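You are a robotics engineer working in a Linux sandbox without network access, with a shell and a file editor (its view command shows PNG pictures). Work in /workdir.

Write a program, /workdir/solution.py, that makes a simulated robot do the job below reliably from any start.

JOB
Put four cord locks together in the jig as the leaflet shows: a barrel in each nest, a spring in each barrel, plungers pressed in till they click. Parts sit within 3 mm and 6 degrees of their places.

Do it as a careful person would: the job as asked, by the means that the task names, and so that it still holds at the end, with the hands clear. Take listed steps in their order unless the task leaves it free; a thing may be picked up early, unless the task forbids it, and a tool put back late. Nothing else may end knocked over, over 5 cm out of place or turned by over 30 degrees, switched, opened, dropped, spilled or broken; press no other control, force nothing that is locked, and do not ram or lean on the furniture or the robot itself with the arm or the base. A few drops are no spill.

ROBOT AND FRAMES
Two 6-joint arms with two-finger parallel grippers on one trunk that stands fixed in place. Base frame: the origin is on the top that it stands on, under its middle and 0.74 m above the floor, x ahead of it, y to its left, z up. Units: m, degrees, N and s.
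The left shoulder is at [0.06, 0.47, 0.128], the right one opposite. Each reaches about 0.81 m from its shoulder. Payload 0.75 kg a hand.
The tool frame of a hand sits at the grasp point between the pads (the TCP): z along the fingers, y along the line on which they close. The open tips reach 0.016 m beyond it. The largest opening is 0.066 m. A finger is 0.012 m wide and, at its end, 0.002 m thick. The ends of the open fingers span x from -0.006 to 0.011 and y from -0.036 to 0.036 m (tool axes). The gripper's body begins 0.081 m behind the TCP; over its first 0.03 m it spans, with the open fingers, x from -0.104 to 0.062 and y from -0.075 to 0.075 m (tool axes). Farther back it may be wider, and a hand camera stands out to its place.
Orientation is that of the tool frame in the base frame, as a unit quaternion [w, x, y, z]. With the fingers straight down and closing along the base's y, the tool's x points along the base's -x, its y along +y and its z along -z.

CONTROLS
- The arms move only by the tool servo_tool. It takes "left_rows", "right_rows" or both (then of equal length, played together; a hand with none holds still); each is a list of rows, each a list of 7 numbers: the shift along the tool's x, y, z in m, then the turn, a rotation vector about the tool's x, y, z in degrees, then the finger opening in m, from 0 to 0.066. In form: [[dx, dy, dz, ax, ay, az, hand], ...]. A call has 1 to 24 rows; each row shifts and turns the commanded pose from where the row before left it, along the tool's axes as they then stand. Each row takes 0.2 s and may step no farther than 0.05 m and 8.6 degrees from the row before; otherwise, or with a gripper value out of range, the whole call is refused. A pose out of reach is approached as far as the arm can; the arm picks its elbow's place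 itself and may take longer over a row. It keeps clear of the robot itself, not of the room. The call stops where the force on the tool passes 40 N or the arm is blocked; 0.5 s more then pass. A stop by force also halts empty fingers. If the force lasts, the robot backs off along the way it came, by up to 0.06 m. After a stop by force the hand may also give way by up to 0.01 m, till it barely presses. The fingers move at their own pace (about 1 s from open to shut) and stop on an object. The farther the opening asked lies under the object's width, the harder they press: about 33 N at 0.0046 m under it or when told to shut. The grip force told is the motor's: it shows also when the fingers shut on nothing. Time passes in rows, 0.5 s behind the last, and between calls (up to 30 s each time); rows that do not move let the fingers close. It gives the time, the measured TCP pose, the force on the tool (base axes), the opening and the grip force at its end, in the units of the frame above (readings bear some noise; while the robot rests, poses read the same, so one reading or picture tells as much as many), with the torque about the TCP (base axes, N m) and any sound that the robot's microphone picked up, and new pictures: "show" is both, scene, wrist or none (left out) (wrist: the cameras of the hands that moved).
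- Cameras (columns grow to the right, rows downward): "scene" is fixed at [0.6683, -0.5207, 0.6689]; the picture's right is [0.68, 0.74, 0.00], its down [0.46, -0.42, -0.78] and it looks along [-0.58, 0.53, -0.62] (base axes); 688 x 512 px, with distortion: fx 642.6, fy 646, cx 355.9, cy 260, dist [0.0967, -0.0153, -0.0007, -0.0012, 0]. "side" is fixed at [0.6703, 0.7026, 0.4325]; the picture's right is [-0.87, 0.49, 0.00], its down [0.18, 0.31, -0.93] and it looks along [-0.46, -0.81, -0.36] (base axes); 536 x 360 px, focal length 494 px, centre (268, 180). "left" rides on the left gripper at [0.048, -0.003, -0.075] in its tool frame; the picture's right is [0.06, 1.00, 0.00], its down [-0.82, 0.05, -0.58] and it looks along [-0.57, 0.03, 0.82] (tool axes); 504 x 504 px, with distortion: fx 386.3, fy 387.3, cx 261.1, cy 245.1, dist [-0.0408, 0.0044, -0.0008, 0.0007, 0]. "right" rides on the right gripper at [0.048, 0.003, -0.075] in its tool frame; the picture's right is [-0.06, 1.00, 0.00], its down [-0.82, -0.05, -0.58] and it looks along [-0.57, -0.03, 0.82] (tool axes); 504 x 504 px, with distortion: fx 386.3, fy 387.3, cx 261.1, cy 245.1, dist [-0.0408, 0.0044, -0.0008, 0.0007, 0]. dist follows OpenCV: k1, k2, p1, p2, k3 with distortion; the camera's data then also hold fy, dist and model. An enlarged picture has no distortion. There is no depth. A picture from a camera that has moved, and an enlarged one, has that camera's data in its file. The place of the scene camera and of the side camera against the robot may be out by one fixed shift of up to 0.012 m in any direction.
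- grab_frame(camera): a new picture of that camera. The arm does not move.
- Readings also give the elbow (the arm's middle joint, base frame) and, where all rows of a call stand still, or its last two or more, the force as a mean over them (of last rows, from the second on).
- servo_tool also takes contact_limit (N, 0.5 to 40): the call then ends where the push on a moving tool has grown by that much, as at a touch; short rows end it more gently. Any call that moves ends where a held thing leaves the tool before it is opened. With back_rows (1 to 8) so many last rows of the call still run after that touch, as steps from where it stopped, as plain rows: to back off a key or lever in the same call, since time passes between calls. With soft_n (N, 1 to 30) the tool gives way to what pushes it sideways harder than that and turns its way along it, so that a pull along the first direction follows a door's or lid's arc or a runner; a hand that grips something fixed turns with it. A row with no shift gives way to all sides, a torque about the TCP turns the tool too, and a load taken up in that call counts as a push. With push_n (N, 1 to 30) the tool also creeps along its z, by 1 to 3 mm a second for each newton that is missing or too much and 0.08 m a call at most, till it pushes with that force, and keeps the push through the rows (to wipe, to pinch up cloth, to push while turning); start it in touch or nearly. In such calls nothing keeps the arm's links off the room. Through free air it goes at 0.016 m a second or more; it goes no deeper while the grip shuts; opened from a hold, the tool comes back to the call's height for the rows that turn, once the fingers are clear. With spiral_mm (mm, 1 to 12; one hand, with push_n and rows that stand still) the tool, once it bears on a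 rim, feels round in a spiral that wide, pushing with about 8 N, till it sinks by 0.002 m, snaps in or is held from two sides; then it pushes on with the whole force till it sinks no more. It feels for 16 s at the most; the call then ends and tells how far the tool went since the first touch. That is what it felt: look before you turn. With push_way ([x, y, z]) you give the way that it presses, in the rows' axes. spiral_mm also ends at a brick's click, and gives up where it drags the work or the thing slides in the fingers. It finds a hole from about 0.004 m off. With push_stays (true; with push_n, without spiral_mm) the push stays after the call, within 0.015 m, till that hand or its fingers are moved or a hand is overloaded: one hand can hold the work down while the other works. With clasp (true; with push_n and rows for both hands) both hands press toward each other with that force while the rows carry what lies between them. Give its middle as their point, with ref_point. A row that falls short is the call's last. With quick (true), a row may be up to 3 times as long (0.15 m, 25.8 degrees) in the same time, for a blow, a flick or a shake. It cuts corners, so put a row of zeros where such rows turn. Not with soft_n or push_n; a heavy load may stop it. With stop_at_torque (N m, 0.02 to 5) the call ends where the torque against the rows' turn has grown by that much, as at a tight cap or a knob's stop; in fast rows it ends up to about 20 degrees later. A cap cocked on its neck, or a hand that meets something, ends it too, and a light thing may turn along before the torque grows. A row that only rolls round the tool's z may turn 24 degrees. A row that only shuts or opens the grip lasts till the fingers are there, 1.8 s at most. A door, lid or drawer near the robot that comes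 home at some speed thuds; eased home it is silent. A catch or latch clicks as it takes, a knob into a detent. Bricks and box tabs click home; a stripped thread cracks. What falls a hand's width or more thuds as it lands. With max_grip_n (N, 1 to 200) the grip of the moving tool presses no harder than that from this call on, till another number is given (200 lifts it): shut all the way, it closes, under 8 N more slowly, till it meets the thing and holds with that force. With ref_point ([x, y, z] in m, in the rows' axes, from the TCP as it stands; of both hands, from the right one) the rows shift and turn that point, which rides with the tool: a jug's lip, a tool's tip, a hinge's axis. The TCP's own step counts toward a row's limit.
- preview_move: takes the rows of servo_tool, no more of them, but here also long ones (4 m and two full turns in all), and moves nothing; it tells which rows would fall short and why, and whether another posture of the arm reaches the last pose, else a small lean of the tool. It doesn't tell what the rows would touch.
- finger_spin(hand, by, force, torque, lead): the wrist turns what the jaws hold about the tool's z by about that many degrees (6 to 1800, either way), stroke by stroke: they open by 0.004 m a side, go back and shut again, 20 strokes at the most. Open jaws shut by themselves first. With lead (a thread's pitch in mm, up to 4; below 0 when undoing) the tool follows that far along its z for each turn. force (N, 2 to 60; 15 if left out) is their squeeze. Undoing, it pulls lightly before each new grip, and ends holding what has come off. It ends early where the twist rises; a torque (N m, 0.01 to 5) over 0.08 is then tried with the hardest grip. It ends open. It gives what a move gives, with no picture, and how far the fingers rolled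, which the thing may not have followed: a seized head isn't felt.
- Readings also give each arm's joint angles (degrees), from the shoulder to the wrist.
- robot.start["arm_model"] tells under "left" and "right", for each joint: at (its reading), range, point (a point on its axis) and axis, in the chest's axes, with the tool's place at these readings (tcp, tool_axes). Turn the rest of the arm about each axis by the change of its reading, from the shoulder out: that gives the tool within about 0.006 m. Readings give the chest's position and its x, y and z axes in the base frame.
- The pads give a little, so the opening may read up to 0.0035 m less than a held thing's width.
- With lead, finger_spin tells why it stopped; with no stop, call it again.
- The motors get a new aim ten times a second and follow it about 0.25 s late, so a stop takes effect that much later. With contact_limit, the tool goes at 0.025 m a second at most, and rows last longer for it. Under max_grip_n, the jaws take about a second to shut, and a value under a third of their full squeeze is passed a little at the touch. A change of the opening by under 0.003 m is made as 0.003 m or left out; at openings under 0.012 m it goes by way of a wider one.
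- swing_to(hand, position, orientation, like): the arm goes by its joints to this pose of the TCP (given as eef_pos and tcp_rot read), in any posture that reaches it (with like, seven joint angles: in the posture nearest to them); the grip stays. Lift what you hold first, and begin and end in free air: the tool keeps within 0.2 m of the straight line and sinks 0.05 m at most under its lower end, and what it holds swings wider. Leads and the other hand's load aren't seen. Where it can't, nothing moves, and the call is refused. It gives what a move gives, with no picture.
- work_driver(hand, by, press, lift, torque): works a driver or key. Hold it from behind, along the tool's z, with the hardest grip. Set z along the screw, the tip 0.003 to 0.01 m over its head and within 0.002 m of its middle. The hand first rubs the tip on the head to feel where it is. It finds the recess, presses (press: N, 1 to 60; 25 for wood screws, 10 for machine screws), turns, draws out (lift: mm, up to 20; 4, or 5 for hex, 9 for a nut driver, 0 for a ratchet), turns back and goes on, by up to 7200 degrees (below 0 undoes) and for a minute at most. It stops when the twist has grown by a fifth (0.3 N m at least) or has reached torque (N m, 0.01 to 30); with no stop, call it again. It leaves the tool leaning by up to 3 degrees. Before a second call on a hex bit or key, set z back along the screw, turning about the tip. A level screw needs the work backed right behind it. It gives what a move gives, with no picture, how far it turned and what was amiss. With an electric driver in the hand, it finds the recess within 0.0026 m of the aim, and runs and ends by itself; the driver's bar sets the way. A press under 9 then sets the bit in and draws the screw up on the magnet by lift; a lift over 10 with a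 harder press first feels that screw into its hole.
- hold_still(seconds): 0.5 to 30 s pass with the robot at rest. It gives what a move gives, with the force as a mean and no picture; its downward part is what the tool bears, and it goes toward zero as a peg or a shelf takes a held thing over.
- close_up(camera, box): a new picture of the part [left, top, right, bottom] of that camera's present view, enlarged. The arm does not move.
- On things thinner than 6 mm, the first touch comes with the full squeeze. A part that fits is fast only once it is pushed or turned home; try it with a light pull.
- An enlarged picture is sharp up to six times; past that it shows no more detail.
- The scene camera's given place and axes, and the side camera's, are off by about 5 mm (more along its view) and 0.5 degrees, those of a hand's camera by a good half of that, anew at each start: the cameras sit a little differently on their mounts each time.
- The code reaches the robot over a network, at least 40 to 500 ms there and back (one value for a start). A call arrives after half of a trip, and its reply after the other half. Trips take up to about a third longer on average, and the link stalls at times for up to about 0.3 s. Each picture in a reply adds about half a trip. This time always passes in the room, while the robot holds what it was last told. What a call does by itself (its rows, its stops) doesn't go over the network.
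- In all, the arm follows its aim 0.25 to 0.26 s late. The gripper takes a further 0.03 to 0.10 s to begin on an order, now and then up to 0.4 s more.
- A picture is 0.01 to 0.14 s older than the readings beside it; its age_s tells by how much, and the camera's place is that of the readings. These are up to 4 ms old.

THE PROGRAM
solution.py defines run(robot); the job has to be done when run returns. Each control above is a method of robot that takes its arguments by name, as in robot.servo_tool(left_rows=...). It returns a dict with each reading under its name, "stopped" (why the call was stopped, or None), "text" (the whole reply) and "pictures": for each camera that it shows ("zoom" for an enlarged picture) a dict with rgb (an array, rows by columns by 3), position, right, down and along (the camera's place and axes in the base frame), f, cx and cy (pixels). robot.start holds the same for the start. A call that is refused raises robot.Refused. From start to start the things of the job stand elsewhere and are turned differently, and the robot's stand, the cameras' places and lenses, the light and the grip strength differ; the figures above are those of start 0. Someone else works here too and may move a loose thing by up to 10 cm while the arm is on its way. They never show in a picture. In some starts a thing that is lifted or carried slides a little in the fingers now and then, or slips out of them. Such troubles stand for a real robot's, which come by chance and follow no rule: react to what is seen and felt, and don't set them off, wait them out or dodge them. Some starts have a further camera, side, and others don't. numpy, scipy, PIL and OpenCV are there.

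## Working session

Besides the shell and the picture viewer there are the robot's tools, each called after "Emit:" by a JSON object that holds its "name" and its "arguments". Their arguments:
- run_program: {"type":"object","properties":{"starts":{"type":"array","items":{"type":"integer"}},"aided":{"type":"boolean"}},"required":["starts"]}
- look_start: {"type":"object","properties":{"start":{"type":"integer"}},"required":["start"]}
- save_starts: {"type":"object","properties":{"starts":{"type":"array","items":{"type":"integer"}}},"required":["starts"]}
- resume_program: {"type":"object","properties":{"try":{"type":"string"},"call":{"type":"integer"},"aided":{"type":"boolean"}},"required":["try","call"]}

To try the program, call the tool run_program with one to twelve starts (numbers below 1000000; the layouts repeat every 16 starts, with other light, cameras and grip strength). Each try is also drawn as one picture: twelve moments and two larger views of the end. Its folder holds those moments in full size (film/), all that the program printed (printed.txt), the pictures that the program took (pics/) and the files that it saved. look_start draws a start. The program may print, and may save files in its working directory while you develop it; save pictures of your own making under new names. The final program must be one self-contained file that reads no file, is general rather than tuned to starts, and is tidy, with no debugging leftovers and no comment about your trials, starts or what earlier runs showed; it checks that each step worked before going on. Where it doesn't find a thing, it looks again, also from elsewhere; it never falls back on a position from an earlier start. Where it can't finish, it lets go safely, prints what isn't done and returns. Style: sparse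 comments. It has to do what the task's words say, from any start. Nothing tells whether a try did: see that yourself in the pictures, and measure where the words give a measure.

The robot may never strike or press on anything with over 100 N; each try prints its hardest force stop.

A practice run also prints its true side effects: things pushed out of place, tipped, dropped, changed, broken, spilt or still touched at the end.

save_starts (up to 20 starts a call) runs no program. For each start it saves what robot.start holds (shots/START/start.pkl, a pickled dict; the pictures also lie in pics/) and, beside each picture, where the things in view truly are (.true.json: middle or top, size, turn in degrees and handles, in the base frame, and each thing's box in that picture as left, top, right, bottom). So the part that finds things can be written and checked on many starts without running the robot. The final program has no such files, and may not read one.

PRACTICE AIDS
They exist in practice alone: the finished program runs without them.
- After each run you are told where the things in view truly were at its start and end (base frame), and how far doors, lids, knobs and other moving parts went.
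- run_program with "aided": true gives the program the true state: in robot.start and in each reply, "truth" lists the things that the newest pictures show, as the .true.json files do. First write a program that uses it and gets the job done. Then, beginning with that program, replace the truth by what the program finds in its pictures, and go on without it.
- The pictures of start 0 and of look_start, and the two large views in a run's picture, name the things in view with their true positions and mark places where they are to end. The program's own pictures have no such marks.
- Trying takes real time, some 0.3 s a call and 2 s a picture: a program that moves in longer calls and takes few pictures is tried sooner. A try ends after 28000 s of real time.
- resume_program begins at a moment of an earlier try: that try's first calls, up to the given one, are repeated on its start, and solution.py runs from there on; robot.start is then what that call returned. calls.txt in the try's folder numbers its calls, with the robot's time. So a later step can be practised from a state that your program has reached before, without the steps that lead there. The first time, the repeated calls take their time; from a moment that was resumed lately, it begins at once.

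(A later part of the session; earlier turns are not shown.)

```bash
cd /workdir && cat src/e_arm.py
```

```text
# ---------------------------------------------------------------- arms

class Trouble(Exception):
    """A step did not go as planned."""


class Barred(Trouble):
    """The robot would not go that way."""


class Calibration:
    """Kalman filter for what parts each arm's readings from the truth, and for the jig's place."""
    ARM = np.r_[np.full(6, 2 * DEG), 3 * DEG, 3 * DEG, DEG, DEG, spread_of(1.5, 0.3)]

    def __init__(self):
        self.state = np.zeros(2 * len(self.ARM) + 3)
        self.cov = np.diag(np.r_[self.ARM, self.ARM, 0.3, 0.3, 1] ** 2)

    def jig(self, state=None):
        x, y, yaw = (self.state if state is None else state)[-3:]
        return upright(x, y, PLATE, yaw)

    def guesses(self, count):
        return np.random.default_rng(0).multivariate_normal(self.state, self.cov, count)

    def update(self, residual, noise):
        state = self.state
        for _ in range(3):
            miss = residual(state)
            J = np.array([residual(state + step) - miss for step in np.eye(len(state)) * 1e-6]).T / 1e-6
            miss = miss + J @ (self.state - state)
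            weight = np.linalg.inv(J @ self.cov @ J.T + noise)
            gain = self.cov @ J.T @ weight
            state = self.state - gain @ miss
        if miss @ weight @ miss > 40:
            return False
        cov = self.cov - gain @ J @ self.cov
        self.state, self.cov = state, (cov + cov.T) / 2
        return True


class Friction:
    """How far each joint's command has to lead the joint, by posture and by the way it moves; learnt on the go."""
    SCALE = np.array([0.15, 0.6, 0.4, 0.1, 0.25, 0.2])[:, None, None] * DEG

    def __init__(self):
        self.weights = np.array([(0, 0, 0.2, 0), (-1, -1.6, 1.1, 0.45), (-0.2, 0, 0.5, 0), (0, 0, 0.1, 0),
                                 (0, 0, 0.35, 0), (0, 0, 0.25, 0)]) * DEG
        self.cov = np.eye(4) * self.SCALE ** 2

    @staticmethod
    def terms(q, way):
        out = np.full(6, np.sin(q[1]) - 0.5)
        return np.c_[np.ones(6), out, way, way * out]

    def lead(self, q, way):
        return (self.weights * self.terms(q, way)).sum(1)

    def learn(self, q, way, lead):
        for joint in np.flatnonzero(way):
            terms, scale = self.terms(q, way)[joint], self.SCALE[joint, 0, 0]
            cov = self.cov[joint] + np.diag([1, 0, 1, 0]) * (0.06 * scale) ** 2
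            gain = cov @ terms / (terms @ cov @ terms + (0.12 * scale) ** 2)
            self.weights[joint] += gain * (lead[joint] - self.weights[joint] @ terms)
            self.cov[joint] = cov - np.outer(gain, terms @ cov)


class Arm:
    """One arm. Poses and joints given to it are true ones; it turns them into what the motors should read."""
    STILL = np.array([0.03, 0.03, 0.04, 0.1, 0.08, 0.15]) * DEG
    SOFT = np.array([1, 1, 1, 4, 4, 4])
    PACE = np.array([4, 4, 5, 7, 7, 7.5]) * DEG

    def __init__(self, robot, name, calibration):
        self.robot, self.name, self.calibration = robot, name, calibration
        self.side = 1 if name == 'left' else -1
        self.terms = slice(0, 16) if name == 'left' else slice(16, 32)
        self.chain = Chain(robot.start['arm_model'][name], np.array(robot.start['chest position']))
        self.friction = Friction()
        self.clicks, self.barred, self.astray, self.way_out = 0, [], False, None
        self.take(robot.start)
        self.command = self.chain.forward(self.read)
        self.mount = inv(self.command) @ View(robot.start['pictures'][name]).pose
        self.mount_known, self.sightings = False, 0
        self.grip = WIDE
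        self.load, self.hold, self.width, self.parked = None, None, None, False

    def take(self, reply):
        w, x, y, z = reply[self.name + '_tcp_rot']
        self.read = self.chain.inverse(pose(reply[self.name + '_eef_pos'], Rotation.from_quat([x, y, z, w]).as_matrix()))
        self.opening, self.force = reply[self.name + '_opening'], np.array(reply[self.name + '_ft_force'])
        self.reply = reply
        self.clicks += bool(re.search(r'heard:.*(snap|click)', reply.get('text', '')))

    def bend(self, q, state=None):
        """What each joint truly stands at beyond its reading: an offset and a sag under load."""
        terms = (self.calibration.state if state is None else state)[self.terms]
        _, lean, elbow, roll, pitch, _ = np.asarray(q).T
        fore = self.chain.fore * np.sin(lean + elbow)
        loads = (0 * lean, self.chain.upper * np.sin(lean) + fore - 0.4, fore - 0.29, np.sin(roll) * np.sin(pitch),
                 np.sin(lean + elbow + pitch), 0 * lean)
        return terms[:6] + np.r_[0, terms[6:10], 0] * np.transpose(loads)

    @property
    def q(self):
        return self.read + self.bend(self.read)

    def tool(self, state=None, read=None):
        terms = (self.calibration.state if state is None else state)[self.terms]
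        read = self.read if read is None else read
        return self.chain.forward(read + self.bend(read, state)) @ untwist(terms[10:])

    def joints(self, T):
        return self.chain.inverse(T @ inv(untwist(self.calibration.state[self.terms][10:])))

    def reading(self, q):
        return q - self.bend(q - self.bend(q - self.bend(q)))

    def swing(self, q):
        """Goes to a nearby pose by an absolute order, after which the commanded pose is known again."""
        read = self.reading(q)
        goal = self.chain.forward(read + self.friction.lead(read, np.zeros(6)))
        try:
            self.take(self.robot.swing_to(hand=self.name, position=goal[:3, 3].tolist(), orientation=np.roll(
                Rotation.from_matrix(goal[:3, :3]).as_quat(), 1).tolist(), like=self.reply[self.name + '_joint angles']))
        except self.robot.Refused as refusal:
            raise Trouble(str(refusal)) from None
        self.command, self.astray = goal, False
        self.check()

    def check(self):
        cut_short = 'out of reach' in self.reply['text']
        if cut_short or self.reply['stopped']:
            self.command, self.astray = self.chain.forward(self.read), True
            if cut_short or 'blocked' in self.reply['stopped']:
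                self.barred.append(self.q)
            raise Trouble(self.reply['stopped'] or 'the %s hand fell short' % self.name)

    def drive(self, aims):
        rows, poses = [], [self.command]
        for goal in self.chain.forward(aims):
            start, step = poses[-1], twist(inv(poses[-1]) @ goal)
            count = int(max(norm(step[:3]) / 0.047, norm(step[3:]) / (8.3 * DEG))) + 1
            for k in range(count):
                # The robot rounds each row, so the commanded pose is kept up with rounded steps.
                step = twist(inv(poses[-1]) @ between(start, goal, (k + 1) / count))
                shift, angles = step[:3].round(4), (step[3:] / DEG).round(2)
                poses.append(poses[-1] @ pose(shift, turn(angles * DEG)))
                rows.append([*shift.tolist(), *angles.tolist(), float(self.grip)])
        for first in range(0, len(rows), 24):
            order = {self.name + '_rows': rows[first:first + 24]}
            short = len(rows) > 4 and re.search(r'fall short: rows? (\d+)', self.robot.preview_move(**order)['text'])
            if short:
                read = self.chain.inverse(poses[first + int(short[1])])
                self.barred.append(read + self.bend(read))
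                raise Barred('the %s hand would fall short' % self.name)
            self.take(self.robot.servo_tool(**order))
            self.command = poses[min(first + 24, len(rows))]
            self.check()

    def follow(self, path, free=True):
        """Runs through joint positions, leading each joint by its friction, and then takes the lead off."""
        anchor, way, aims = self.read, np.zeros(6), []
        for read in map(self.reading, path):
            moving = np.abs(read - anchor) > self.STILL
            way, anchor = np.where(moving, np.sign(read - anchor), way), np.where(moving, read, anchor)
            if not aims:
                aims.append(self.read + self.friction.lead(self.read, way))
            aims.append(read + self.friction.lead(read, way))
        self.drive(aims + [aims[-1]] * 2 + [read + self.friction.lead(read, np.zeros(6))])
        if np.abs(read - self.read).max() > 4 * DEG:
            self.astray = True
            raise Trouble('the %s arm is not where it was sent' % self.name)
        if free:
            self.friction.learn(read, way, aims[-1] - self.read)

    def travel(self, corners):
        corners = np.array([self.q, *corners])
        marks = np.r_[0, np.cumsum(np.abs(np.diff(corners, axis=0) / self.PACE).max(1) + 1e-6)]
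        steps = np.r_[0.3, 0.7, np.ones(max(int(marks[-1]) - 1, 0)), 0.7, 0.3]
        at = np.cumsum(steps) / steps.sum() * marks[-1]
        self.follow(np.array([np.interp(at, marks, joint) for joint in corners.T]).T)

    def line(self, T, step=8 * MM, free=True):
        start = self.tool()
        gap = twist(inv(start) @ T)
        count = int(max(norm(gap[:3]), norm(gap[3:]) * 0.1) / step) + 1
        self.follow([self.joints(between(start, T, (k + 1) / count)) for k in range(count)], free)

    def lower(self, T, way=UP, touch=0.0, step=2.5 * MM, give=7 * MM):
        """Comes down to a pose from the given direction, in steps that each make up for the last one's error.
        Nearer than `touch`, what a step falls short by turns into a push, until that reaches `give` or a click
        is heard. Returns the distance that is left."""
        def joints(distance):
            return self.joints(shifted(T, way * distance))

        def remaining():
            return (self.tool() - T)[:3, 3] @ way

        if self.way_out is None:
            self.way_out = self.tool()
        left, clicks, owed = remaining(), self.clicks, 0.0
        ahead, course = max(left - step, 0), joints(0) - self.q
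        # A joint that is ahead waits for the others: to turn back it would have to cross its whole friction.
        steady = np.sign(course) * (np.abs(course) > 0.5 * DEG)

        def onward(moves):
            return np.where(moves * steady < 0, 0, moves)

        moves = onward(joints(ahead) - self.q)
        ways = np.where(steady, steady, np.sign(moves) * (np.abs(moves) > self.STILL))
        aim = self.read + moves + self.friction.lead(self.read, ways)
        levers = (self.chain.forward(self.q + np.eye(6) * 1e-4) - self.chain.forward(self.q))[:, :3, 3] @ way / 1e-4
        push = -levers * self.SOFT / (levers ** 2 @ self.SOFT)
        for _ in range(int((left + give) / step) + 12):
            self.drive([aim] * 2)
            was, left = left, remaining()
            short, before = left - ahead, ahead
            owed = 0 if left < touch <= was else max(owed + short, 0)
            note('   lower', round(left / MM, 1), round(owed / MM, 1), (self.tool() - shifted(T, way * left))[:2, 3] / MM, norm(rotvec(inv(T) @ self.tool())) / DEG, self.force)
            stuck = owed > (give if left < touch else 20 * MM) and short > step / 2
            if left < 0.7 * MM or stuck or self.clicks > clicks or self.force[2] > 34:
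                break
            ahead = max(min(left - step, ahead), 0)
            if left < touch and short > 0:
                aim = aim + joints(ahead) - joints(before) + push * short + 0.7 * (joints(left) - self.q)
            else:
                aim = aim + onward(joints(ahead) - self.q)
        return left

    def relax(self):
        self.drive([self.read + self.friction.lead(self.read, np.zeros(6))] * 2)

    def back_out(self):
        """Returns to where the last descent began."""
        if self.way_out is not None:
            self.line(self.way_out, free=False)
            self.way_out = None

    def set_fingers(self, opening):
        self.grip = opening
        self.drive([self.chain.inverse(self.command)] * 2)

    def look(self):
        view = View(self.robot.grab_frame(camera=self.name)['pictures'][self.name])
        if not self.mount_known:
            self.find_fingers(view)
        view.pose = self.tool() @ self.mount
        view.mask_fingers(inv(self.mount), self.opening)
        return view

    def find_fingers(self, view):
        """The fingertips in the picture tell how the camera sits on the hand."""
        group, given = [(Wire(finger_lines(self.opening)), np.eye(4))], inv(self.mount)
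        seeds = [shifted(given, given[:3, 3] * farther) for farther in np.linspace(-0.14, 0.14, 15)]
        fit = search(view, group, seeds, spread_of(3, 0.3), radius=35, prior=given)
        if fit and fit.support > 0.75:
            self.mount, self.mount_known = inv(fit.T), True
```

```bash
cd /workdir && cat src/h_job.py
```

```text
# ---------------------------------------------------------------- the bench

def spot_jig(view):
    """A first guess at the jig's pose in the camera: four blue patches in a row at the nests' pitch."""
    red, green, blue = np.moveaxis(view.tone, 2, 0)
    mask = ((blue - red > 0.3) & (blue - green > 0.12) & (view.blind == 0)).astype(np.uint8)
    count, _, stats, _ = cv2.connectedComponentsWithStats(cv2.morphologyEx(mask, cv2.MORPH_CLOSE, np.ones((3, 3))))
    boxes = stats[1:][stats[1:, 4] > 80]
    if len(boxes) < 4:
        return
    spots = view.on_plane(boxes[:, :2] + boxes[:, 2:4] / 2, PLATE + NEST_DEPTH / 2)
    for a, b in itertools.combinations(spots, 2):
        scale = 3 * PITCH / norm(b - a)
        if 0.8 < scale < 1.25 and all(norm(spots - (a + (b - a) * k / 3)).min() < 10 * MM for k in (1, 2)):
            T = inv(view.pose) @ upright(*(a + b)[:2] / 2, PLATE, np.arctan2(*(b - a)[1::-1]))
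            yield pose(T[:3, 3] * scale, T[:3, :3])


def shows(view, nest, kind):
    """Whether a picture shows a part seated in the nest, whose pose is given in the camera's frame."""
    if kind is SPRING:
        # Deep in the barrel its top turn shows as a bright ring.
        ring, top = about('z', np.arange(40) * 9 * DEG)[:, :, 0] * MM, UP * (kind.seat + kind.height - 1.3 * MM)
        coil = top + 5.6 * ring
        ring = ring[~BARREL.shape.hides(coil, inv(nest)[:3, 3]) & view.sees(view.project(apply(nest, coil)))]
        if len(ring) < 16:
            return False
        centres = top + np.array([(x, y, 0) for x in range(-6, 7) for y in range(-6, 7)]) * MM / 3
        inner, wire, outer = (sample(view.tone, view.project(apply(nest, (centres[:, None] + radius * ring).reshape(-1, 3)))
                                     .reshape(len(centres), -1, 2)).mean(2) for radius in (4.7, 5.6, 6.5))
        note('   ring', len(ring), float(np.median(wire - (inner + outer) / 2, axis=1).max()))
        return np.median(wire - (inner + outer) / 2, axis=1).max() > 0.115
    around = [(NEST, nest)] + [(BARREL.shape, nest)] * (kind is PLUNGER)
    fit = Fit(view, [(kind.shape, np.eye(4))], nest @ pose(UP * kind.seat), spread_of(1, 1), around)
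    note('   seated', kind.name, fit.support, fit.count)
    if kind is BARREL or fit.count < 60:
        return fit.count >= 60 and fit.support > 0.52
    red, _, blue = view.tone[(cv2.erode(silhouette(view, kind.shape, fit.T), disc(5)) > 0) & (view.blind == 0)].T
    return fit.support > 0.45 and np.mean(red - blue > 0.25) > 0.33


class Bench:
    """What is known of the jig and the parts, and how to find out more."""

    def __init__(self, robot):
        self.robot, self.calibration, self.room = robot, Calibration(), Room()
        self.arms = [Arm(robot, name, self.calibration) for name in ('left', 'right')]
        self.jig_known = False
        self.parts = []
        self.filled = [[] for _ in NESTS]
        self.view, self.first_views, self.random = None, [], np.random.default_rng(0)

    # ------------------------------------------------------------ getting about

    def posts(self, skip=None):
        posts = []
        for number, nest in enumerate(NESTS if self.jig_known else []):
            x, y = (self.calibration.jig() @ nest)[:2, 3]
            posts += [(x, y, 0.04, PLATE), (x, y, 0.021, PLATE + NEST_DEPTH)]
            if number != skip:
                posts += [(x, y, 0.015, PLATE + kind.seat + kind.height) for kind in self.filled[number]]
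        return posts + [part.post() for part in self.parts if part is not skip]

    def points(self, arm):
        points = hand_points(max(arm.opening, arm.grip))
        if arm.load:
            points = np.r_[points, np.c_[apply(arm.hold, arm.load.corners[:, :3]), arm.load.corners[:, 3]]]
        return points

    def go(self, arm, q):
        for _ in range(4):
            try:
                return arm.travel(self.room.route(arm, q, self.points(arm), self.posts()))
            except Barred:
                if np.abs(arm.barred[-1] - q).max() < 3 * DEG:
                    break
        raise Trouble('the %s arm cannot get there' % arm.name)

    def park(self, arm):
        self.go(arm, arm.joints(pose((0.36, 0.44 * arm.side, 0.32), DOWN)))
        arm.parked = True

    def use(self, arm):
        """Only one arm is over the table at a time."""
        for other in self.arms:
            if other is not arm and not other.parked:
                self.park(other)
        arm.parked = False
        return arm

    def wake(self, arm):
        """Straight up from the first pose, and to the side."""
        toward = arm.tool()[:3, 3] - arm.chain.shoulder
        q = arm.joints(pose(np.r_[arm.chain.shoulder[:2] + unit(toward[:2]) * np.clip(norm(toward[:2]), 0.33, 0.4), 0.32],
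                            arm.tool()[:3, :3]))
        arm.swing(q)
        self.park(arm)

    def look_at(self, arm, aim, distance, yaws, row=-0.3):
        """Looks from the best clear pose that shows a point above the fingers, from about this distance."""
        yaw, tilt, far = np.array(list(itertools.product(yaws, np.array([0, -15, 15, 30, 45]) * DEG, (1, 1.2, 1.5, 2)))).T
        spots = apply(arm.mount, unit(np.array([0, row, 1])) * distance * far[:, None])
        turns = about('z', yaw) @ DOWN @ about('y', -tilt)
        qs = arm.joints(np.array([pose(aim - R @ spot, R) for R, spot in zip(turns, spots)]))
        room = self.room.clearance(arm, qs, self.points(arm), self.posts())
        cost = np.abs(tilt) / (15 * DEG) + 8 * far + np.abs((qs - arm.q) / arm.PACE).max(1) / 15 \
            + np.maximum(20 * MM - room, 0) / (5 * MM) + 100 * (room < 3 * MM)
        if room[cost.argmin()] < 3 * MM:
            return self.explore(arm, aim[:2], 0.1)
        self.go(arm, qs[cost.argmin()])
        return self.look(arm)

    def look(self, arm):
        self.view = arm.look()
        return self.view

    def in_hand(self, arm):
        return [(arm.load.shape, inv(arm.mount) @ arm.hold)] if arm.load else []

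    def explore(self, arm, centre, width, heights=(0.2, 0.32)):
        """Looks from the clear spot that shows most of what has been seen least around the centre."""
        dx, dy, spin = self.random.uniform(-0.5, 0.5, 3) * (0.08, 0.08, 45)
        poses = np.array([pose((x + dx, arm.side * y + dy, z), about('z', (yaw + spin) * DEG) @ DOWN @ about('y', tilt * DEG))
                          for x in np.arange(-0.04, 0.4, 0.08) for y in np.arange(0.02, 0.4, 0.08) for z in heights
                          for yaw in range(0, 360, 45) for tilt in (-20, 0, 20)])
        qs = arm.joints(poses)
        points = np.r_[self.points(arm), self.room.OPEN_HAND]
        clear = np.concatenate([self.room.clearance(arm, some, points, self.posts()) for some in np.split(qs, 10)]) > 15 * MM
        if not clear.any():
            raise Trouble('no clear place to look from')
        cells = self.room.cells[::4, ::4].reshape(-1, 3)
        worth = np.exp(-(norm(cells[:, :2] - centre) / width) ** 4) * 0.3 ** self.room.looks[::4, ::4].ravel() \
            * np.where(self.room.depth(cells) < 0.03, 1, 0.3)
        cells, worth = cells[worth > 0.01 * worth.max()], worth[worth > 0.01 * worth.max()]
        view = copy.copy(self.view or self.look(arm))
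        view.mask_fingers(inv(arm.mount), arm.opening if arm.load else WIDE)
        gains = [self.room.shown(view, T @ arm.mount, cells) @ worth / (60 + np.abs((q - arm.q) / arm.PACE).max())
                 for T, q in zip(poses[clear], qs[clear])]
        self.go(arm, qs[clear][np.argmax(gains)])
        if not arm.load and arm.grip < WIDE:
            arm.set_fingers(WIDE)
        return self.look(arm)

    # ------------------------------------------------------------ the jig

    def jig_group(self):
        return [(NEST, nest) for nest in NESTS] + [(kind.shape, shifted(nest, UP * kind.seat))
                                                   for nest, kinds in zip(NESTS, self.filled)
                                                   for kind in kinds if kind is not SPRING]

    def see_jig(self, arm, view):
        """Fits the jig in a picture and refines the calibration by it."""
        calibration, group, spread, others = self.calibration, self.jig_group(), spread_of(10, 3), self.in_hand(arm)

        def expected(state):
            return inv(arm.tool(state) @ arm.mount) @ calibration.jig(state)

        def in_sight(T):
            return view.sees(view.project(apply(T, [nest[:3, 3] for nest in NESTS]))).sum()

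        fit = search(view, group, [expected(calibration.state)], spread, others, 30) if arm.sightings > 2 else None
        if not fit or fit.support < 0.72:
            seeds = [expected(state) for state in calibration.guesses(30)] if self.jig_known else []
            # Until the arm is known, a part of the row could be taken for another.
            if not arm.sightings:
                seeds = [T for T in seeds + list(spot_jig(view)) if in_sight(T) == 4]
            fit = search(view, group, seeds, spread, others, radius=40, keep=6)
        if not fit or fit.support < (0.55 if arm.sightings > 2 else 0.68) or fit.count < 90 or lean_of(view.pose @ fit.T) > 15 * DEG \
                or (not arm.sightings and in_sight(fit.T) < 4):
            return None
        seen = view.pose @ fit.T
        if not self.jig_known:
            calibration.state[-3:], self.jig_known = (*seen[:2, 3], yaw_of(seen)), True
        elif seen[:3, 0] @ calibration.jig()[:3, 0] < 0:
            fit = Fit(view, group, fit.T @ upright(0, 0, 0, np.pi), spread, reaches=(2,))
        noise = 2 * fit.cov + np.diag(spread_of(0.5, 0.2) ** 2)
        if not calibration.update(lambda state: twist(inv(expected(state)) @ fit.T), noise):
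            return None
        arm.sightings += 1
        view.pose = arm.tool() @ arm.mount
        return fit

    def draw_map(self):
        """Maps the top afresh from the first pictures, as each new one tells better where they were taken."""
        self.room.erase()
        for nest, along in itertools.product(NESTS, (-0.02, 0.02)):
            self.room.clear(self.calibration.jig() @ nest @ upright(along, 0), 0.045)
        for arm, read, view in self.first_views:
            view.pose = arm.tool(read=read) @ arm.mount
            self.room.add(view)

    def calibrate(self, arm):
        """Finds the jig from high up, then looks at it from closer by and from several sides."""
        def learn(view):
            self.room.looks += self.room.shown(view, view.pose, self.room.cells)
            if self.see_jig(arm, view) or arm.sightings > 3:
                self.first_views.append((arm, arm.read, view.slim()))
                self.draw_map()

        self.use(arm)
        for attempt in range(8):
            jig = self.calibration.jig()
            if not self.jig_known:
                learn(self.explore(arm, (0.15, 0), 0.1 + 0.04 * attempt, heights=(0.32,)))
            elif not arm.sightings:
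                learn(self.look_at(arm, jig[:3, 3], 0.34, yaw_of(jig) + (25 * attempt + np.array([90, 270])) * DEG))
        if not arm.sightings:
            raise Trouble('the jig was not found')
        for distance, along, turned in ((0.26, 0, 0), (0.19, 0.03, 35), (0.17, -0.03, -30)):
            jig = self.calibration.jig()
            across = yaw_of(jig) + (turned + np.array([90, 270])) * DEG
            if turned:
                learn(self.explore(arm, jig[:2, 3], 0.2))
            learn(self.look_at(arm, apply(jig, (along, 0, 0)), distance, across))
        if arm.sightings < 3:
            raise Trouble('the %s camera does not see the jig well' % arm.name)
        self.room.looks[:] = 0

    # ------------------------------------------------------------ the parts

    def see_parts(self, arm, view, thorough=False):
        """Brings the list of loose parts and the map up to date by a picture."""
        self.room.looks += self.room.shown(view, view.pose, self.room.cells)
        self.room.add(view)
        jig = inv(view.pose) @ self.calibration.jig()
        taken = np.zeros_like(view.blind)
        for shape, T in [(shape, jig @ place) for shape, place in self.jig_group()] + self.in_hand(arm):
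            taken |= silhouette(view, shape, T)
        table = view.table[1]
        found = find_parts(view, table, self.calibration.jig(), cv2.dilate(taken, disc(7)), self.parts, thorough)
        for old in list(self.parts):
            T = inv(view.pose) @ old.T
            if 0.05 < T[2, 3] < old.distance + 0.1 and view.sees(view.project(apply(T, old.kind.shape.vertices))).all() \
                    and table[silhouette(view, old.kind.shape, T) > 0].mean() > 0.9 \
                    and stands_out(view, table, old.kind, T) < 0.25:
                self.parts.remove(old)
        for part in found:
            same = [old for old in self.parts
                    if norm(old.middle[:2] - part.middle[:2]) < 0.9 * (old.kind.head[1] + part.kind.head[1]) + 2 * MM]
            for old in same:
                if old.kind is part.kind:
                    old.sightings = part.sightings = old.sightings + 1
            if all(part.distance < old.distance + 0.04 if part.kind is old.kind else part.score > old.score for old in same):
                self.parts = [old for old in self.parts if old not in same] + [part]
                self.room.clear(pose(part.middle), 0.026)
        return found

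    def survey(self, arm, centre, width, thorough=False):
        view = self.explore(self.use(arm), centre, width)
        self.see_jig(arm, view)
        self.see_parts(arm, view, thorough)
```

```bash
cd /workdir && cat src/i_work.py
```

```text
# ---------------------------------------------------------------- planning

@functools.cache
def grasps(kind, standing):
    """Ways to hold a part: the tool's pose in the part's frame, the held spot, the gap and the gap a quarter turn on."""
    tilts = np.array([0, 8, 16, 24, 32, 40, 46, 52, 70, 90, 110, 128, 134, 140, 160, 180]) * DEG
    options = []
    for heading, tilt in itertools.product(np.arange(0, 360, 15 if kind.round else 90) * DEG, np.unique([tilts, -tilts])):
        half, height = (kind.head, kind.hold) if abs(tilt) < 100 * DEG else (kind.foot, kind.height - kind.hold)
        R = about('z', heading) @ DOWN @ about('y', tilt)
        widths = 2 * (half[::-1] if abs(np.cos(heading)) > 0.5 else half)
        options.append((pose(UP * height - R @ (PAD if standing else PAD + 2 * MM * UP), R), UP * height, *widths))
    return [np.array(column) for column in zip(*options)]


def withdrawn(tools, distance):
    return shifted(tools, -tools[..., :3, 2] * distance)


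class Plan:
    """How to take a part: the arm, and one of the part's grasps."""

    def __init__(self, cost, arm=None, part=None, grasp=None, spot=None, width=None, other=None):
        self.cost, self.arm, self.part = cost, arm, part
        self.grasp, self.spot, self.width, self.other = grasp, spot, width, other


class Planner(Bench):
    """Weighs the ways to take a part, to put it in and to set it down for a better grip."""
    HOVER, SLACK, DETOUR = 50 * MM, 12 * MM, 8

    def effort(self, arm, tools, width, skip, load=None):
        """What it costs to work at each tool pose; endless where there is no room. On the table the hand comes
        along its fingers and leaves with the load's corners; at a nest it comes from straight above."""
        cost = np.full(len(tools), np.inf)
        some = (tilt_of(tools) < (35 if load is None else 56) * DEG) & (np.abs(tools[:, 2, 1]) < 0.15)
        if not some.any():
            return cost
        tools, hand, posts, room, elbow = tools[some], hand_points(width + self.SLACK), self.posts(skip), [], []
        for lift in (0, 0.015, 0.03, self.HOVER):
            qs = arm.joints(shifted(tools, UP * lift) if load is None else withdrawn(tools, lift))
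            points = hand if load is None or not lift else \
                np.concatenate([np.broadcast_to(hand, (len(qs), *hand.shape)), load[some]], axis=1)
            room.append(self.room.clearance(arm, qs, points, posts))
            elbow.append(qs[:, 2])
        room, stretch = np.min(room, axis=0), np.maximum(60 * DEG - np.min(elbow, axis=0), 0)
        cost[some] = np.where(room > 0, 6 * np.clip(1 - room / (6 * MM), 0, 1) ** 2, np.inf) \
            + (tilt_of(tools) / (18 * DEG)) ** 2 + (stretch / (10 * DEG)) ** 2
        return cost

    @staticmethod
    def corners(kind, holds):
        points = carried(holds, kind.corners)
        return np.concatenate([points, np.full((*points.shape[:2], 1), MM)], axis=2)

    def to_nest(self, arm, kind, tools, width, number):
        """Turns of the part about the nest's axis, and for each the cost of putting it in with each grasp."""
        nest = self.calibration.jig() @ NESTS[number]
        spins = [upright(0, 0, 0, yaw) for yaw in np.arange(0, 360, 90 if kind.round else 180) * DEG]
        costs = []
        for spin in spins:
            at = shifted(nest @ spin, UP * kind.release) @ tools
            across, hidden = 1 - (at[:, :3, 1] @ nest[:3, 0]) ** 2, np.maximum(at[:, 2, 0], 0)
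            costs.append(self.effort(arm, at, width, number) + 1.5 * across + 4 * hidden)
        return spins, np.array(costs)

    def plan(self, part, number, arms, haste=1 / 30):
        best, options = Plan(np.inf), grasps(part.kind, part.standing)
        for arm, width in itertools.product(arms, np.unique(options[2])):
            cost = np.full(len(options[0]), np.inf)
            some = np.flatnonzero(options[2] == width)
            held = options[0][some]
            cost[some] = self.effort(arm, part.T @ held, width, part, self.corners(part.kind, np.linalg.inv(held)))
            some = np.flatnonzero(cost < best.cost)
            if len(some):
                held = options[0][some]
                detour = self.DETOUR * (1 + np.digitize(tilt_of(held) / DEG, (60, 100, 150)) * 2)
                cost[some] += np.minimum(self.to_nest(arm, part.kind, held, width, number)[1].min(0), detour) \
                    + haste * np.abs((arm.joints(part.T @ held) - arm.q) / arm.PACE).max(1)
                if cost.min() < best.cost:
                    best = Plan(cost.min(), arm, part, *(column[cost.argmin()] for column in options))
        return best

    def resting_place(self, arm, number):
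        """The pose on the open table in which the held part is best left to be taken anew."""
        kind, spots = arm.load, self.room.cells[::4, ::4].reshape(-1, 3)
        free = np.min([-self.room.depth(spots)] + [norm(spots[:, :2] - post[:2]) - post[2]
                                                   for post in self.room.TRUNK + self.posts()], axis=0)
        awkward = ((norm(spots[:, :2] - arm.chain.shoulder[:2]) - 0.37) / 0.06) ** 2 \
            + (np.maximum(0.09 - free, 0) / 0.02) ** 2 + norm(spots - arm.tool()[:3, 3]) / 0.15
        spots = spots[np.argsort(np.where(free > 0.035, awkward, np.inf))[:min(np.sum(free > 0.035), 40):4]]
        options = []
        for rest, spin in itertools.product(kind.rests if len(spots) else [], (0, 90, 180, 270)):
            if kind.round or spin % 180 == 0:
                squared = upright(0, 0, 0, spin * DEG - kind.round * yaw_of(inv(arm.hold) @ pose(rotation=DOWN)))
                places = np.array([upright(x, y, 0, yaw * DEG) @ rest @ squared
                                   for x, y, _ in spots for yaw in range(0, 360, 30)])
                costs = self.effort(arm, places @ inv(arm.hold), arm.width, None,
                                    self.corners(kind, np.broadcast_to(arm.hold, places.shape)))
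                options += [(costs[k], places[k]) for k in np.argsort(costs)[:12:3] if costs[k] < np.inf]
        if not options:
            raise Trouble('no room to set the %s down' % kind.name)
        return min(options, key=lambda option: option[0] + min(self.plan(Part(kind, option[1], 0), number, self.arms).cost, 99))[1]


# ---------------------------------------------------------------- the job

class Job(Planner):
    SQUEEZE = 1.25 * MM

    def __init__(self, robot):
        super().__init__(robot)
        self.dropped, self.last_seen, self.misses, self.ventures, self.clicked = False, None, 0, 0, set()

    def busy(self):
        return self.use(min(self.arms, key=lambda arm: arm.parked))

    def clicks(self):
        return sum(arm.clicks for arm in self.arms)

    # ------------------------------------------------------------ taking

    def approach(self, plan, number):
        """Hovers over the part until a close look agrees with the plan."""
        arm, kind = plan.arm, plan.part.kind
        self.use(arm)
        for _ in range(4):
            old = plan.part
            if abs(arm.grip - plan.width - self.SLACK) > MM:
                arm.set_fingers(plan.width + self.SLACK)
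            self.go(arm, arm.joints(withdrawn(old.T @ plan.grasp, self.HOVER)))
            near = [part for part in self.see_parts(arm, self.look(arm), self.dropped or not old.standing)
                    if part.kind is kind and norm(part.middle - old.middle) < 0.025]
            if not near:
                self.parts = [part for part in self.parts if part is not old]
                self.forget(old.middle)
                raise Trouble('the %s is not where it was seen' % kind.name)
            plan = self.plan(min(near, key=lambda part: norm(part.middle - old.middle)), number, [arm], haste=1 / 4)
            if not plan.arm:
                raise Trouble('no room to take the %s' % kind.name)
            gap = twist(inv(withdrawn(plan.part.T @ plan.grasp, self.HOVER)) @ arm.tool())
            if norm(gap[:3]) < 15 * MM and norm(gap[3:]) < 20 * DEG:
                return plan
        raise Trouble('the hand did not get over the %s' % kind.name)

    def pick(self, plan):
        arm, part, kind = plan.arm, plan.part, plan.part.kind
        tool = part.T @ plan.grasp
        if abs(arm.grip - plan.width - self.SLACK) > MM:
            arm.set_fingers(plan.width + self.SLACK)
        arm.way_out = withdrawn(tool, self.HOVER)
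        arm.line(withdrawn(tool, 33 * MM))
        if arm.lower(tool, -tool[:3, 2], step=4 * MM) > 2 * MM:
            raise Trouble('the fingers did not get down round the %s' % kind.name)
        arm.relax()
        hold = inv(arm.tool()) @ part.T
        arm.set_fingers(0)
        note('grip', kind.name, arm.name, arm.opening, plan.width, tilt_of(tool) / DEG, twist(hold @ plan.grasp) / spread_of(1, 1))
        width = min(plan.width, plan.other, key=lambda width: abs(width - self.SQUEEZE - arm.opening))
        if abs(width - self.SQUEEZE - arm.opening) > 1.6 * MM:
            arm.set_fingers(plan.width + self.SLACK)
            self.dropped = True
            raise Trouble('the grip missed the %s' % kind.name)
        self.parts = [other for other in self.parts if other is not part]
        # The fingers square the part up; their gap tells whether it was seen a quarter turn off.
        planned = inv(plan.grasp) @ upright(0, 0, 0, 0 if width == plan.width else np.pi / 2)
        arm.load, arm.width, self.misses = kind, width, 0
        arm.hold = shifted(planned, (apply(hold, plan.spot) - apply(planned, plan.spot)) * (1, 0, 1))
        arm.back_out()

    @staticmethod
    def check_grip(arm):
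        if arm.opening < arm.width - 4 * MM:
            raise Trouble('the %s has left the hand' % arm.load.name)

    def see_load(self, arm, view):
        """Finds how the part sits between the fingers: as last known, unless it has clearly slid."""
        self.check_grip(arm)
        down = -arm.tool()[2, :3]
        pad = inv(arm.mount) @ pose(PAD, about('y', np.arctan2(down[0], down[2])))
        group = [(arm.load.shape, inv(arm.mount @ pad) @ arm.hold)]
        # A coil's outline tells its distance poorly, so a spring is taken to slide only downward.
        level = 0.15 if arm.load is SPRING else 1.5
        kept = Fit(view, group, pad, spread_of((level, 0.7, 1), (0.7, 0.8, 0.7)))
        slid = [search(view, group, [pad @ pose((0, 0, slide * MM), about('y', tilt * DEG)) for slide in (-2, 2, 6)],
                       spread_of((2 * level, 0.7, 4), (1, 12 if tilt else 1, 1)), radius=30, keep=2, prior=pad)
                for tilt in range(-24, 25, 6)]

        def worth(fit):
            moved = twist(inv(pad) @ fit.T)
            return fit.evidence() + 0.3 * (fit is kept) - 0.2 * norm(moved[:3]) / MM - 0.1 * abs(moved[4]) / DEG

        fit = max([kept, *filter(None, slid)], key=worth)
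        note('   load', kept.support, fit.support, twist(inv(pad) @ fit.T) / spread_of(1, 1))
        if fit.support < 0.4:
            raise Trouble('the %s is not seen in the hand' % arm.load.name)
        arm.hold = arm.mount @ fit.T @ group[0][1]

    def let_go(self, arm):
        arm.relax()
        arm.load = None
        arm.set_fingers(arm.width + self.SLACK)

    def set_down(self, arm, number):
        kind, place = arm.load, self.resting_place(arm, number)
        note('set down', kind.name, place[:3, 3] / MM, lean_of(place) / DEG)
        self.go(arm, arm.joints(withdrawn(place @ inv(arm.hold), self.HOVER)))
        view = self.look(arm)
        try:
            self.see_load(arm, view)
        except Trouble:
            self.dropped = True
        self.see_parts(arm, view)
        if any(norm(part.middle[:2] - place[:2, 3]) < 0.04 for part in self.parts):
            raise Trouble('the place for the %s is taken' % kind.name)
        tool = place @ inv(arm.hold)
        arm.way_out = withdrawn(tool, self.HOVER)
        arm.line(shifted(tool, UP * 14 * MM))
        arm.lower(shifted(tool, UP * -5 * MM), touch=11 * MM, step=2 * MM, give=3 * MM)
        self.parts.append(Part(kind, shifted(arm.tool() @ arm.hold, UP * (tool - arm.tool())[2, 3]), 0.2))
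        self.let_go(arm)
        arm.back_out()

    # ------------------------------------------------------------ putting in

    def see_nest(self, arm, view, number):
        fit = self.see_jig(arm, view)
        if not fit:
            raise Trouble('the jig is not seen')
        return view.pose @ fit.T @ NESTS[number]

    def insert(self, arm, number, spin):
        """Lowers the held part into its place and lets it go; a plunger is pressed on until it clicks."""
        kind, nest, clicks = arm.load, self.calibration.jig() @ NESTS[number], arm.clicks

        def at(height):
            return shifted(nest @ spin, UP * height) @ inv(arm.hold)

        self.go(arm, arm.joints(at(kind.rim + 18 * MM)))
        for _ in range(3):
            view = self.look(arm)
            self.see_load(arm, view)
            nest = self.see_nest(arm, view, number)
            gap = twist(inv(at(kind.rim + 16 * MM)) @ arm.tool())
            if norm(gap[3:]) > 12 * DEG:
                raise Trouble('the %s has turned in the hand' % kind.name)
            arm.line(at(kind.rim + 11 * MM))
            if norm(gap[:3]) < 8 * MM and norm(gap[3:]) < 4 * DEG:
                break
        # The fingertips must stay above the rim, or they would jam in it as they open.
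        tips = apply(at(0), hand_points(arm.width)[:, :3])[:, 2].min() - nest[2, 3]
        release = max(kind.release, kind.rim + 2.5 * MM - tips)
        if release > kind.rim - 3.5 * MM:
            self.misses = np.inf
            raise Trouble('the %s sits too deep in the hand' % kind.name)
        arm.way_out = at(kind.rim + 18 * MM)
        height = release + arm.lower(at(release), touch=kind.rim - release + MM)
        note('insert', kind.name, arm.name, number, height / MM, release / MM, (height + tips - kind.rim) / MM, tilt_of(arm.tool()) / DEG, arm.q[2] / DEG)
        if height > max(kind.rim - 3.5 * MM, release + MM):
            raise Trouble('the %s did not go in' % kind.name)
        if kind is PLUNGER and arm.clicks == clicks:
            arm.lower(at(kind.seat - 10 * MM), touch=1, step=3 * MM, give=45 * MM)
            note('pressed', arm.clicks - clicks)
        self.check_grip(arm)
        self.let_go(arm)
        if kind is SPRING:
            arm.set_fingers(0)
            if arm.opening > arm.width / 2:
                arm.load, arm.hold = kind, inv(arm.tool()) @ shifted(nest @ spin, UP * height)
                raise Trouble('the spring has not dropped')
        self.filled[number].append(kind)
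        arm.back_out()

    def press(self, arm, number):
        """Presses a plunger with the shut fingertips."""
        tip = pose((3.6 * MM, 0, 15.5 * MM))
        options = np.array([pose(UP * PLUNGER.height, about('z', heading * DEG) @ DOWN @ about('y', tilt * DEG)) @ inv(tip)
                            for heading in (0, 90) for tilt in (0, 10, -10, 20, -20)])
        spins, costs = self.to_nest(arm, PLUNGER, options, 0, number)
        spin, option = np.unravel_index(costs.argmin(), costs.shape)
        nest, tool = self.calibration.jig() @ NESTS[number], spins[spin] @ options[option]
        arm.set_fingers(0)
        self.go(arm, arm.joints(shifted(nest @ tool, UP * (PLUNGER.seat + 30 * MM))))
        tool = shifted(self.see_nest(arm, self.look(arm), number) @ tool, UP * PLUNGER.seat)
        arm.way_out = shifted(tool, UP * 30 * MM)
        arm.line(shifted(tool, UP * 18 * MM))
        arm.lower(shifted(tool, UP * -10 * MM), touch=18 * MM, step=3 * MM, give=45 * MM)
        arm.relax()
        arm.back_out()

    def seated(self, number, kind):
        """Whether a look from above shows a part in its place."""
        arm = self.busy()
        nest, heading = self.calibration.jig() @ NESTS[number], yaw_of(arm.tool() @ pose(rotation=DOWN))
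        for turned, distance in ((0, 0.13), (90, 0.15), (self.random.uniform(20, 160), 0.17), (0, 0.15)):
            view = self.look(arm) if kind is not SPRING and distance < 0.15 else \
                self.look_at(arm, apply(nest, UP * 0.02), distance, heading + np.array([turned, -turned]) * DEG, -0.5)
            fit = self.see_jig(arm, view)
            if fit and shows(view, fit.T @ NESTS[number], kind):
                return True
        return False

    def confirm(self, number):
        """Strikes off what the nest does not show."""
        kinds = self.filled[number]
        while kinds and not self.seated(number, kinds[-1]):
            note('GONE', kinds[-1].name, number)
            kinds.pop()
            self.clicked.discard(number)
            self.dropped = True
            self.forget((self.calibration.jig() @ NESTS[number])[:3, 3])

    # ------------------------------------------------------------ the whole

    def forget(self, spot):
        """A part is missed here, so the table round it needs another look."""
        self.last_seen = spot[:2]
        self.room.looks[norm(self.room.cells[..., :2] - spot[:2]) < 0.25] = 0

    def hunt(self, kind, attempt):
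        """Looks anew at the parts that cannot be got at, and for others, first round the spot where one went missing."""
        known = [part for part in self.parts if part.kind is kind]
        for part in self.parts:
            part.distance, part.score = part.distance + 0.03, part.score - 0.1
        for part in known:
            arm = self.use(self.arms[int(part.middle[1] < 0)])
            view = self.look_at(arm, part.middle, 0.26, self.random.uniform(0, 2 * np.pi, 3))
            self.see_parts(arm, view, self.dropped or not part.standing)
            if part.sightings > 2 and attempt > 1 and self.ventures < 7:
                self.room.widen(part.middle)
                self.ventures += 1
        if len(known) >= sum(kind not in kinds for kinds in self.filled) and attempt % 4 < 3:
            return
        if self.last_seen is not None and attempt % 4 < 3:
            places = [(self.arms[int(self.last_seen[1] < 0)], self.last_seen, 0.1 + 0.03 * attempt)]
        else:
            places = [(arm, (0.13, 0.2 * arm.side), 0.24 + 0.05 * (attempt % 4))
                      for arm in sorted(self.arms, key=lambda arm: arm.parked)]
        for (arm, centre, width), _ in itertools.product(places, range(3)):
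            self.room.looks *= 0.92
            self.survey(arm, centre, width, self.dropped or attempt > 2)
            if sum(part.kind is kind for part in self.parts) > len(known):
                return

    def recover(self):
        for arm in self.arms:
            if arm.load and not arm.parked:
                arm.set_fingers(0)
                if arm.opening < arm.width - 4 * MM:
                    note('lost', arm.load.name)
                    arm.load, self.dropped = None, True
                    self.forget(arm.tool()[:3, 3])
            arm.back_out()
            if arm.astray:
                arm.swing(arm.q)

    def step(self, kind, number, attempt):
        """One go at a nest: takes a part unless one is held, and puts it in or sets it down to take it better."""
        if not any(arm.load for arm in self.arms):
            plans = [self.plan(part, number, self.arms) for part in self.parts if part.kind is kind]
            note('fill', kind.name, number, np.array([plan.cost for plan in plans]))
            plan = min(plans + [Plan(np.inf)], key=lambda plan: plan.cost)
            if not plan.arm:
                return self.hunt(kind, attempt)
            self.pick(self.approach(plan, number))
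        arm = next(arm for arm in self.arms if arm.load)
        spins, costs = self.to_nest(arm, kind, inv(arm.hold)[None], arm.width, number)
        self.misses += 1
        if self.misses > 3 or costs.min() > self.DETOUR + 1 + attempt:
            return self.set_down(arm, number)
        self.insert(arm, number, spins[costs.argmin()])

    def fill(self, kind, number):
        kinds, clicks, failed = self.filled[number], self.clicks(), False
        for attempt in range(20):
            try:
                if failed:
                    self.recover()
                # A part that got away may have fallen into its place.
                if kind not in kinds and not self.busy().load and (failed and self.dropped or attempt % 6 == 5):
                    kinds += [kind] * self.seated(number, kind)
                failed = False
                if kind not in kinds:
                    self.step(kind, number, attempt)
                if kind in kinds:
                    for _ in range(2):
                        if kind is PLUNGER and self.clicks() == clicks:
                            self.press(self.busy(), number)
                    if kind is PLUNGER and self.clicks() > clicks:
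                        self.clicked.add(number)
                    self.dropped, self.last_seen = False, None
                    return self.confirm(number)
            except Trouble as trouble:
                note('TROUBLE', trouble)
                failed = True
        raise Trouble('no %s could be put into nest %d' % (kind.name, number + 1))

    def insist(self, action, *arguments):
        for attempt in range(3):
            try:
                self.recover()
                return action(*arguments)
            except Trouble as trouble:
                note('TROUBLE', trouble)
                if attempt == 2:
                    raise

    def missing(self):
        return [(kind, number) for kind in KINDS for number, kinds in enumerate(self.filled) if kind not in kinds]

    def work(self):
        for arm in self.arms:
            self.insist(self.wake, arm)
        for arm in self.arms:
            self.insist(self.calibrate, arm)
        for arm, _ in itertools.product(self.arms[::-1], range(4)):
            self.insist(self.survey, arm, (0.13, 0.2 * arm.side), 0.24)
        for _ in range(20):
            kind = self.missing()[0][0]
            supply = np.mean([part.middle for part in self.parts if part.kind is kind] or [UP], axis=0)
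            self.fill(kind, max((number for other, number in self.missing() if other is kind),
                                key=lambda number: norm((self.calibration.jig() @ NESTS[number])[:3, 3] - supply)))
            for number in [] if self.missing() else range(len(NESTS)):
                self.insist(self.confirm, number)
            if not self.missing():
                return
        raise Trouble('the parts do not stay in')

    def withdraw(self, arm):
        """Puts down what is still held and takes the hand clear."""
        if arm.load:
            self.set_down(arm, 0)
        if not arm.parked:
            self.park(arm)


def note(*words):
    with open('notes.txt', 'a') as file, np.printoptions(precision=2, suppress=True):
        print(*[round(float(w), 4) if isinstance(w, float) else w for w in words], file=file)


def run(robot):
    job = Job(robot)
    for action, *arguments in [(job.work,)] + [(job.insist, job.withdraw, arm) for arm in job.arms]:
        try:
            action(*arguments)
        except (Trouble, robot.Refused) as trouble:
            print('Stopped:', trouble)
    missing = ['the %s in nest %d' % (kind.name, number + 1) for kind, number in job.missing()]
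    missing += ['the click in nest %d' % (number + 1) for number, kinds in enumerate(job.filled)
                if PLUNGER in kinds and number not in job.clicked]
    print('Not done: ' + ', '.join(missing) if missing else 'All four cord locks are put together.')
```

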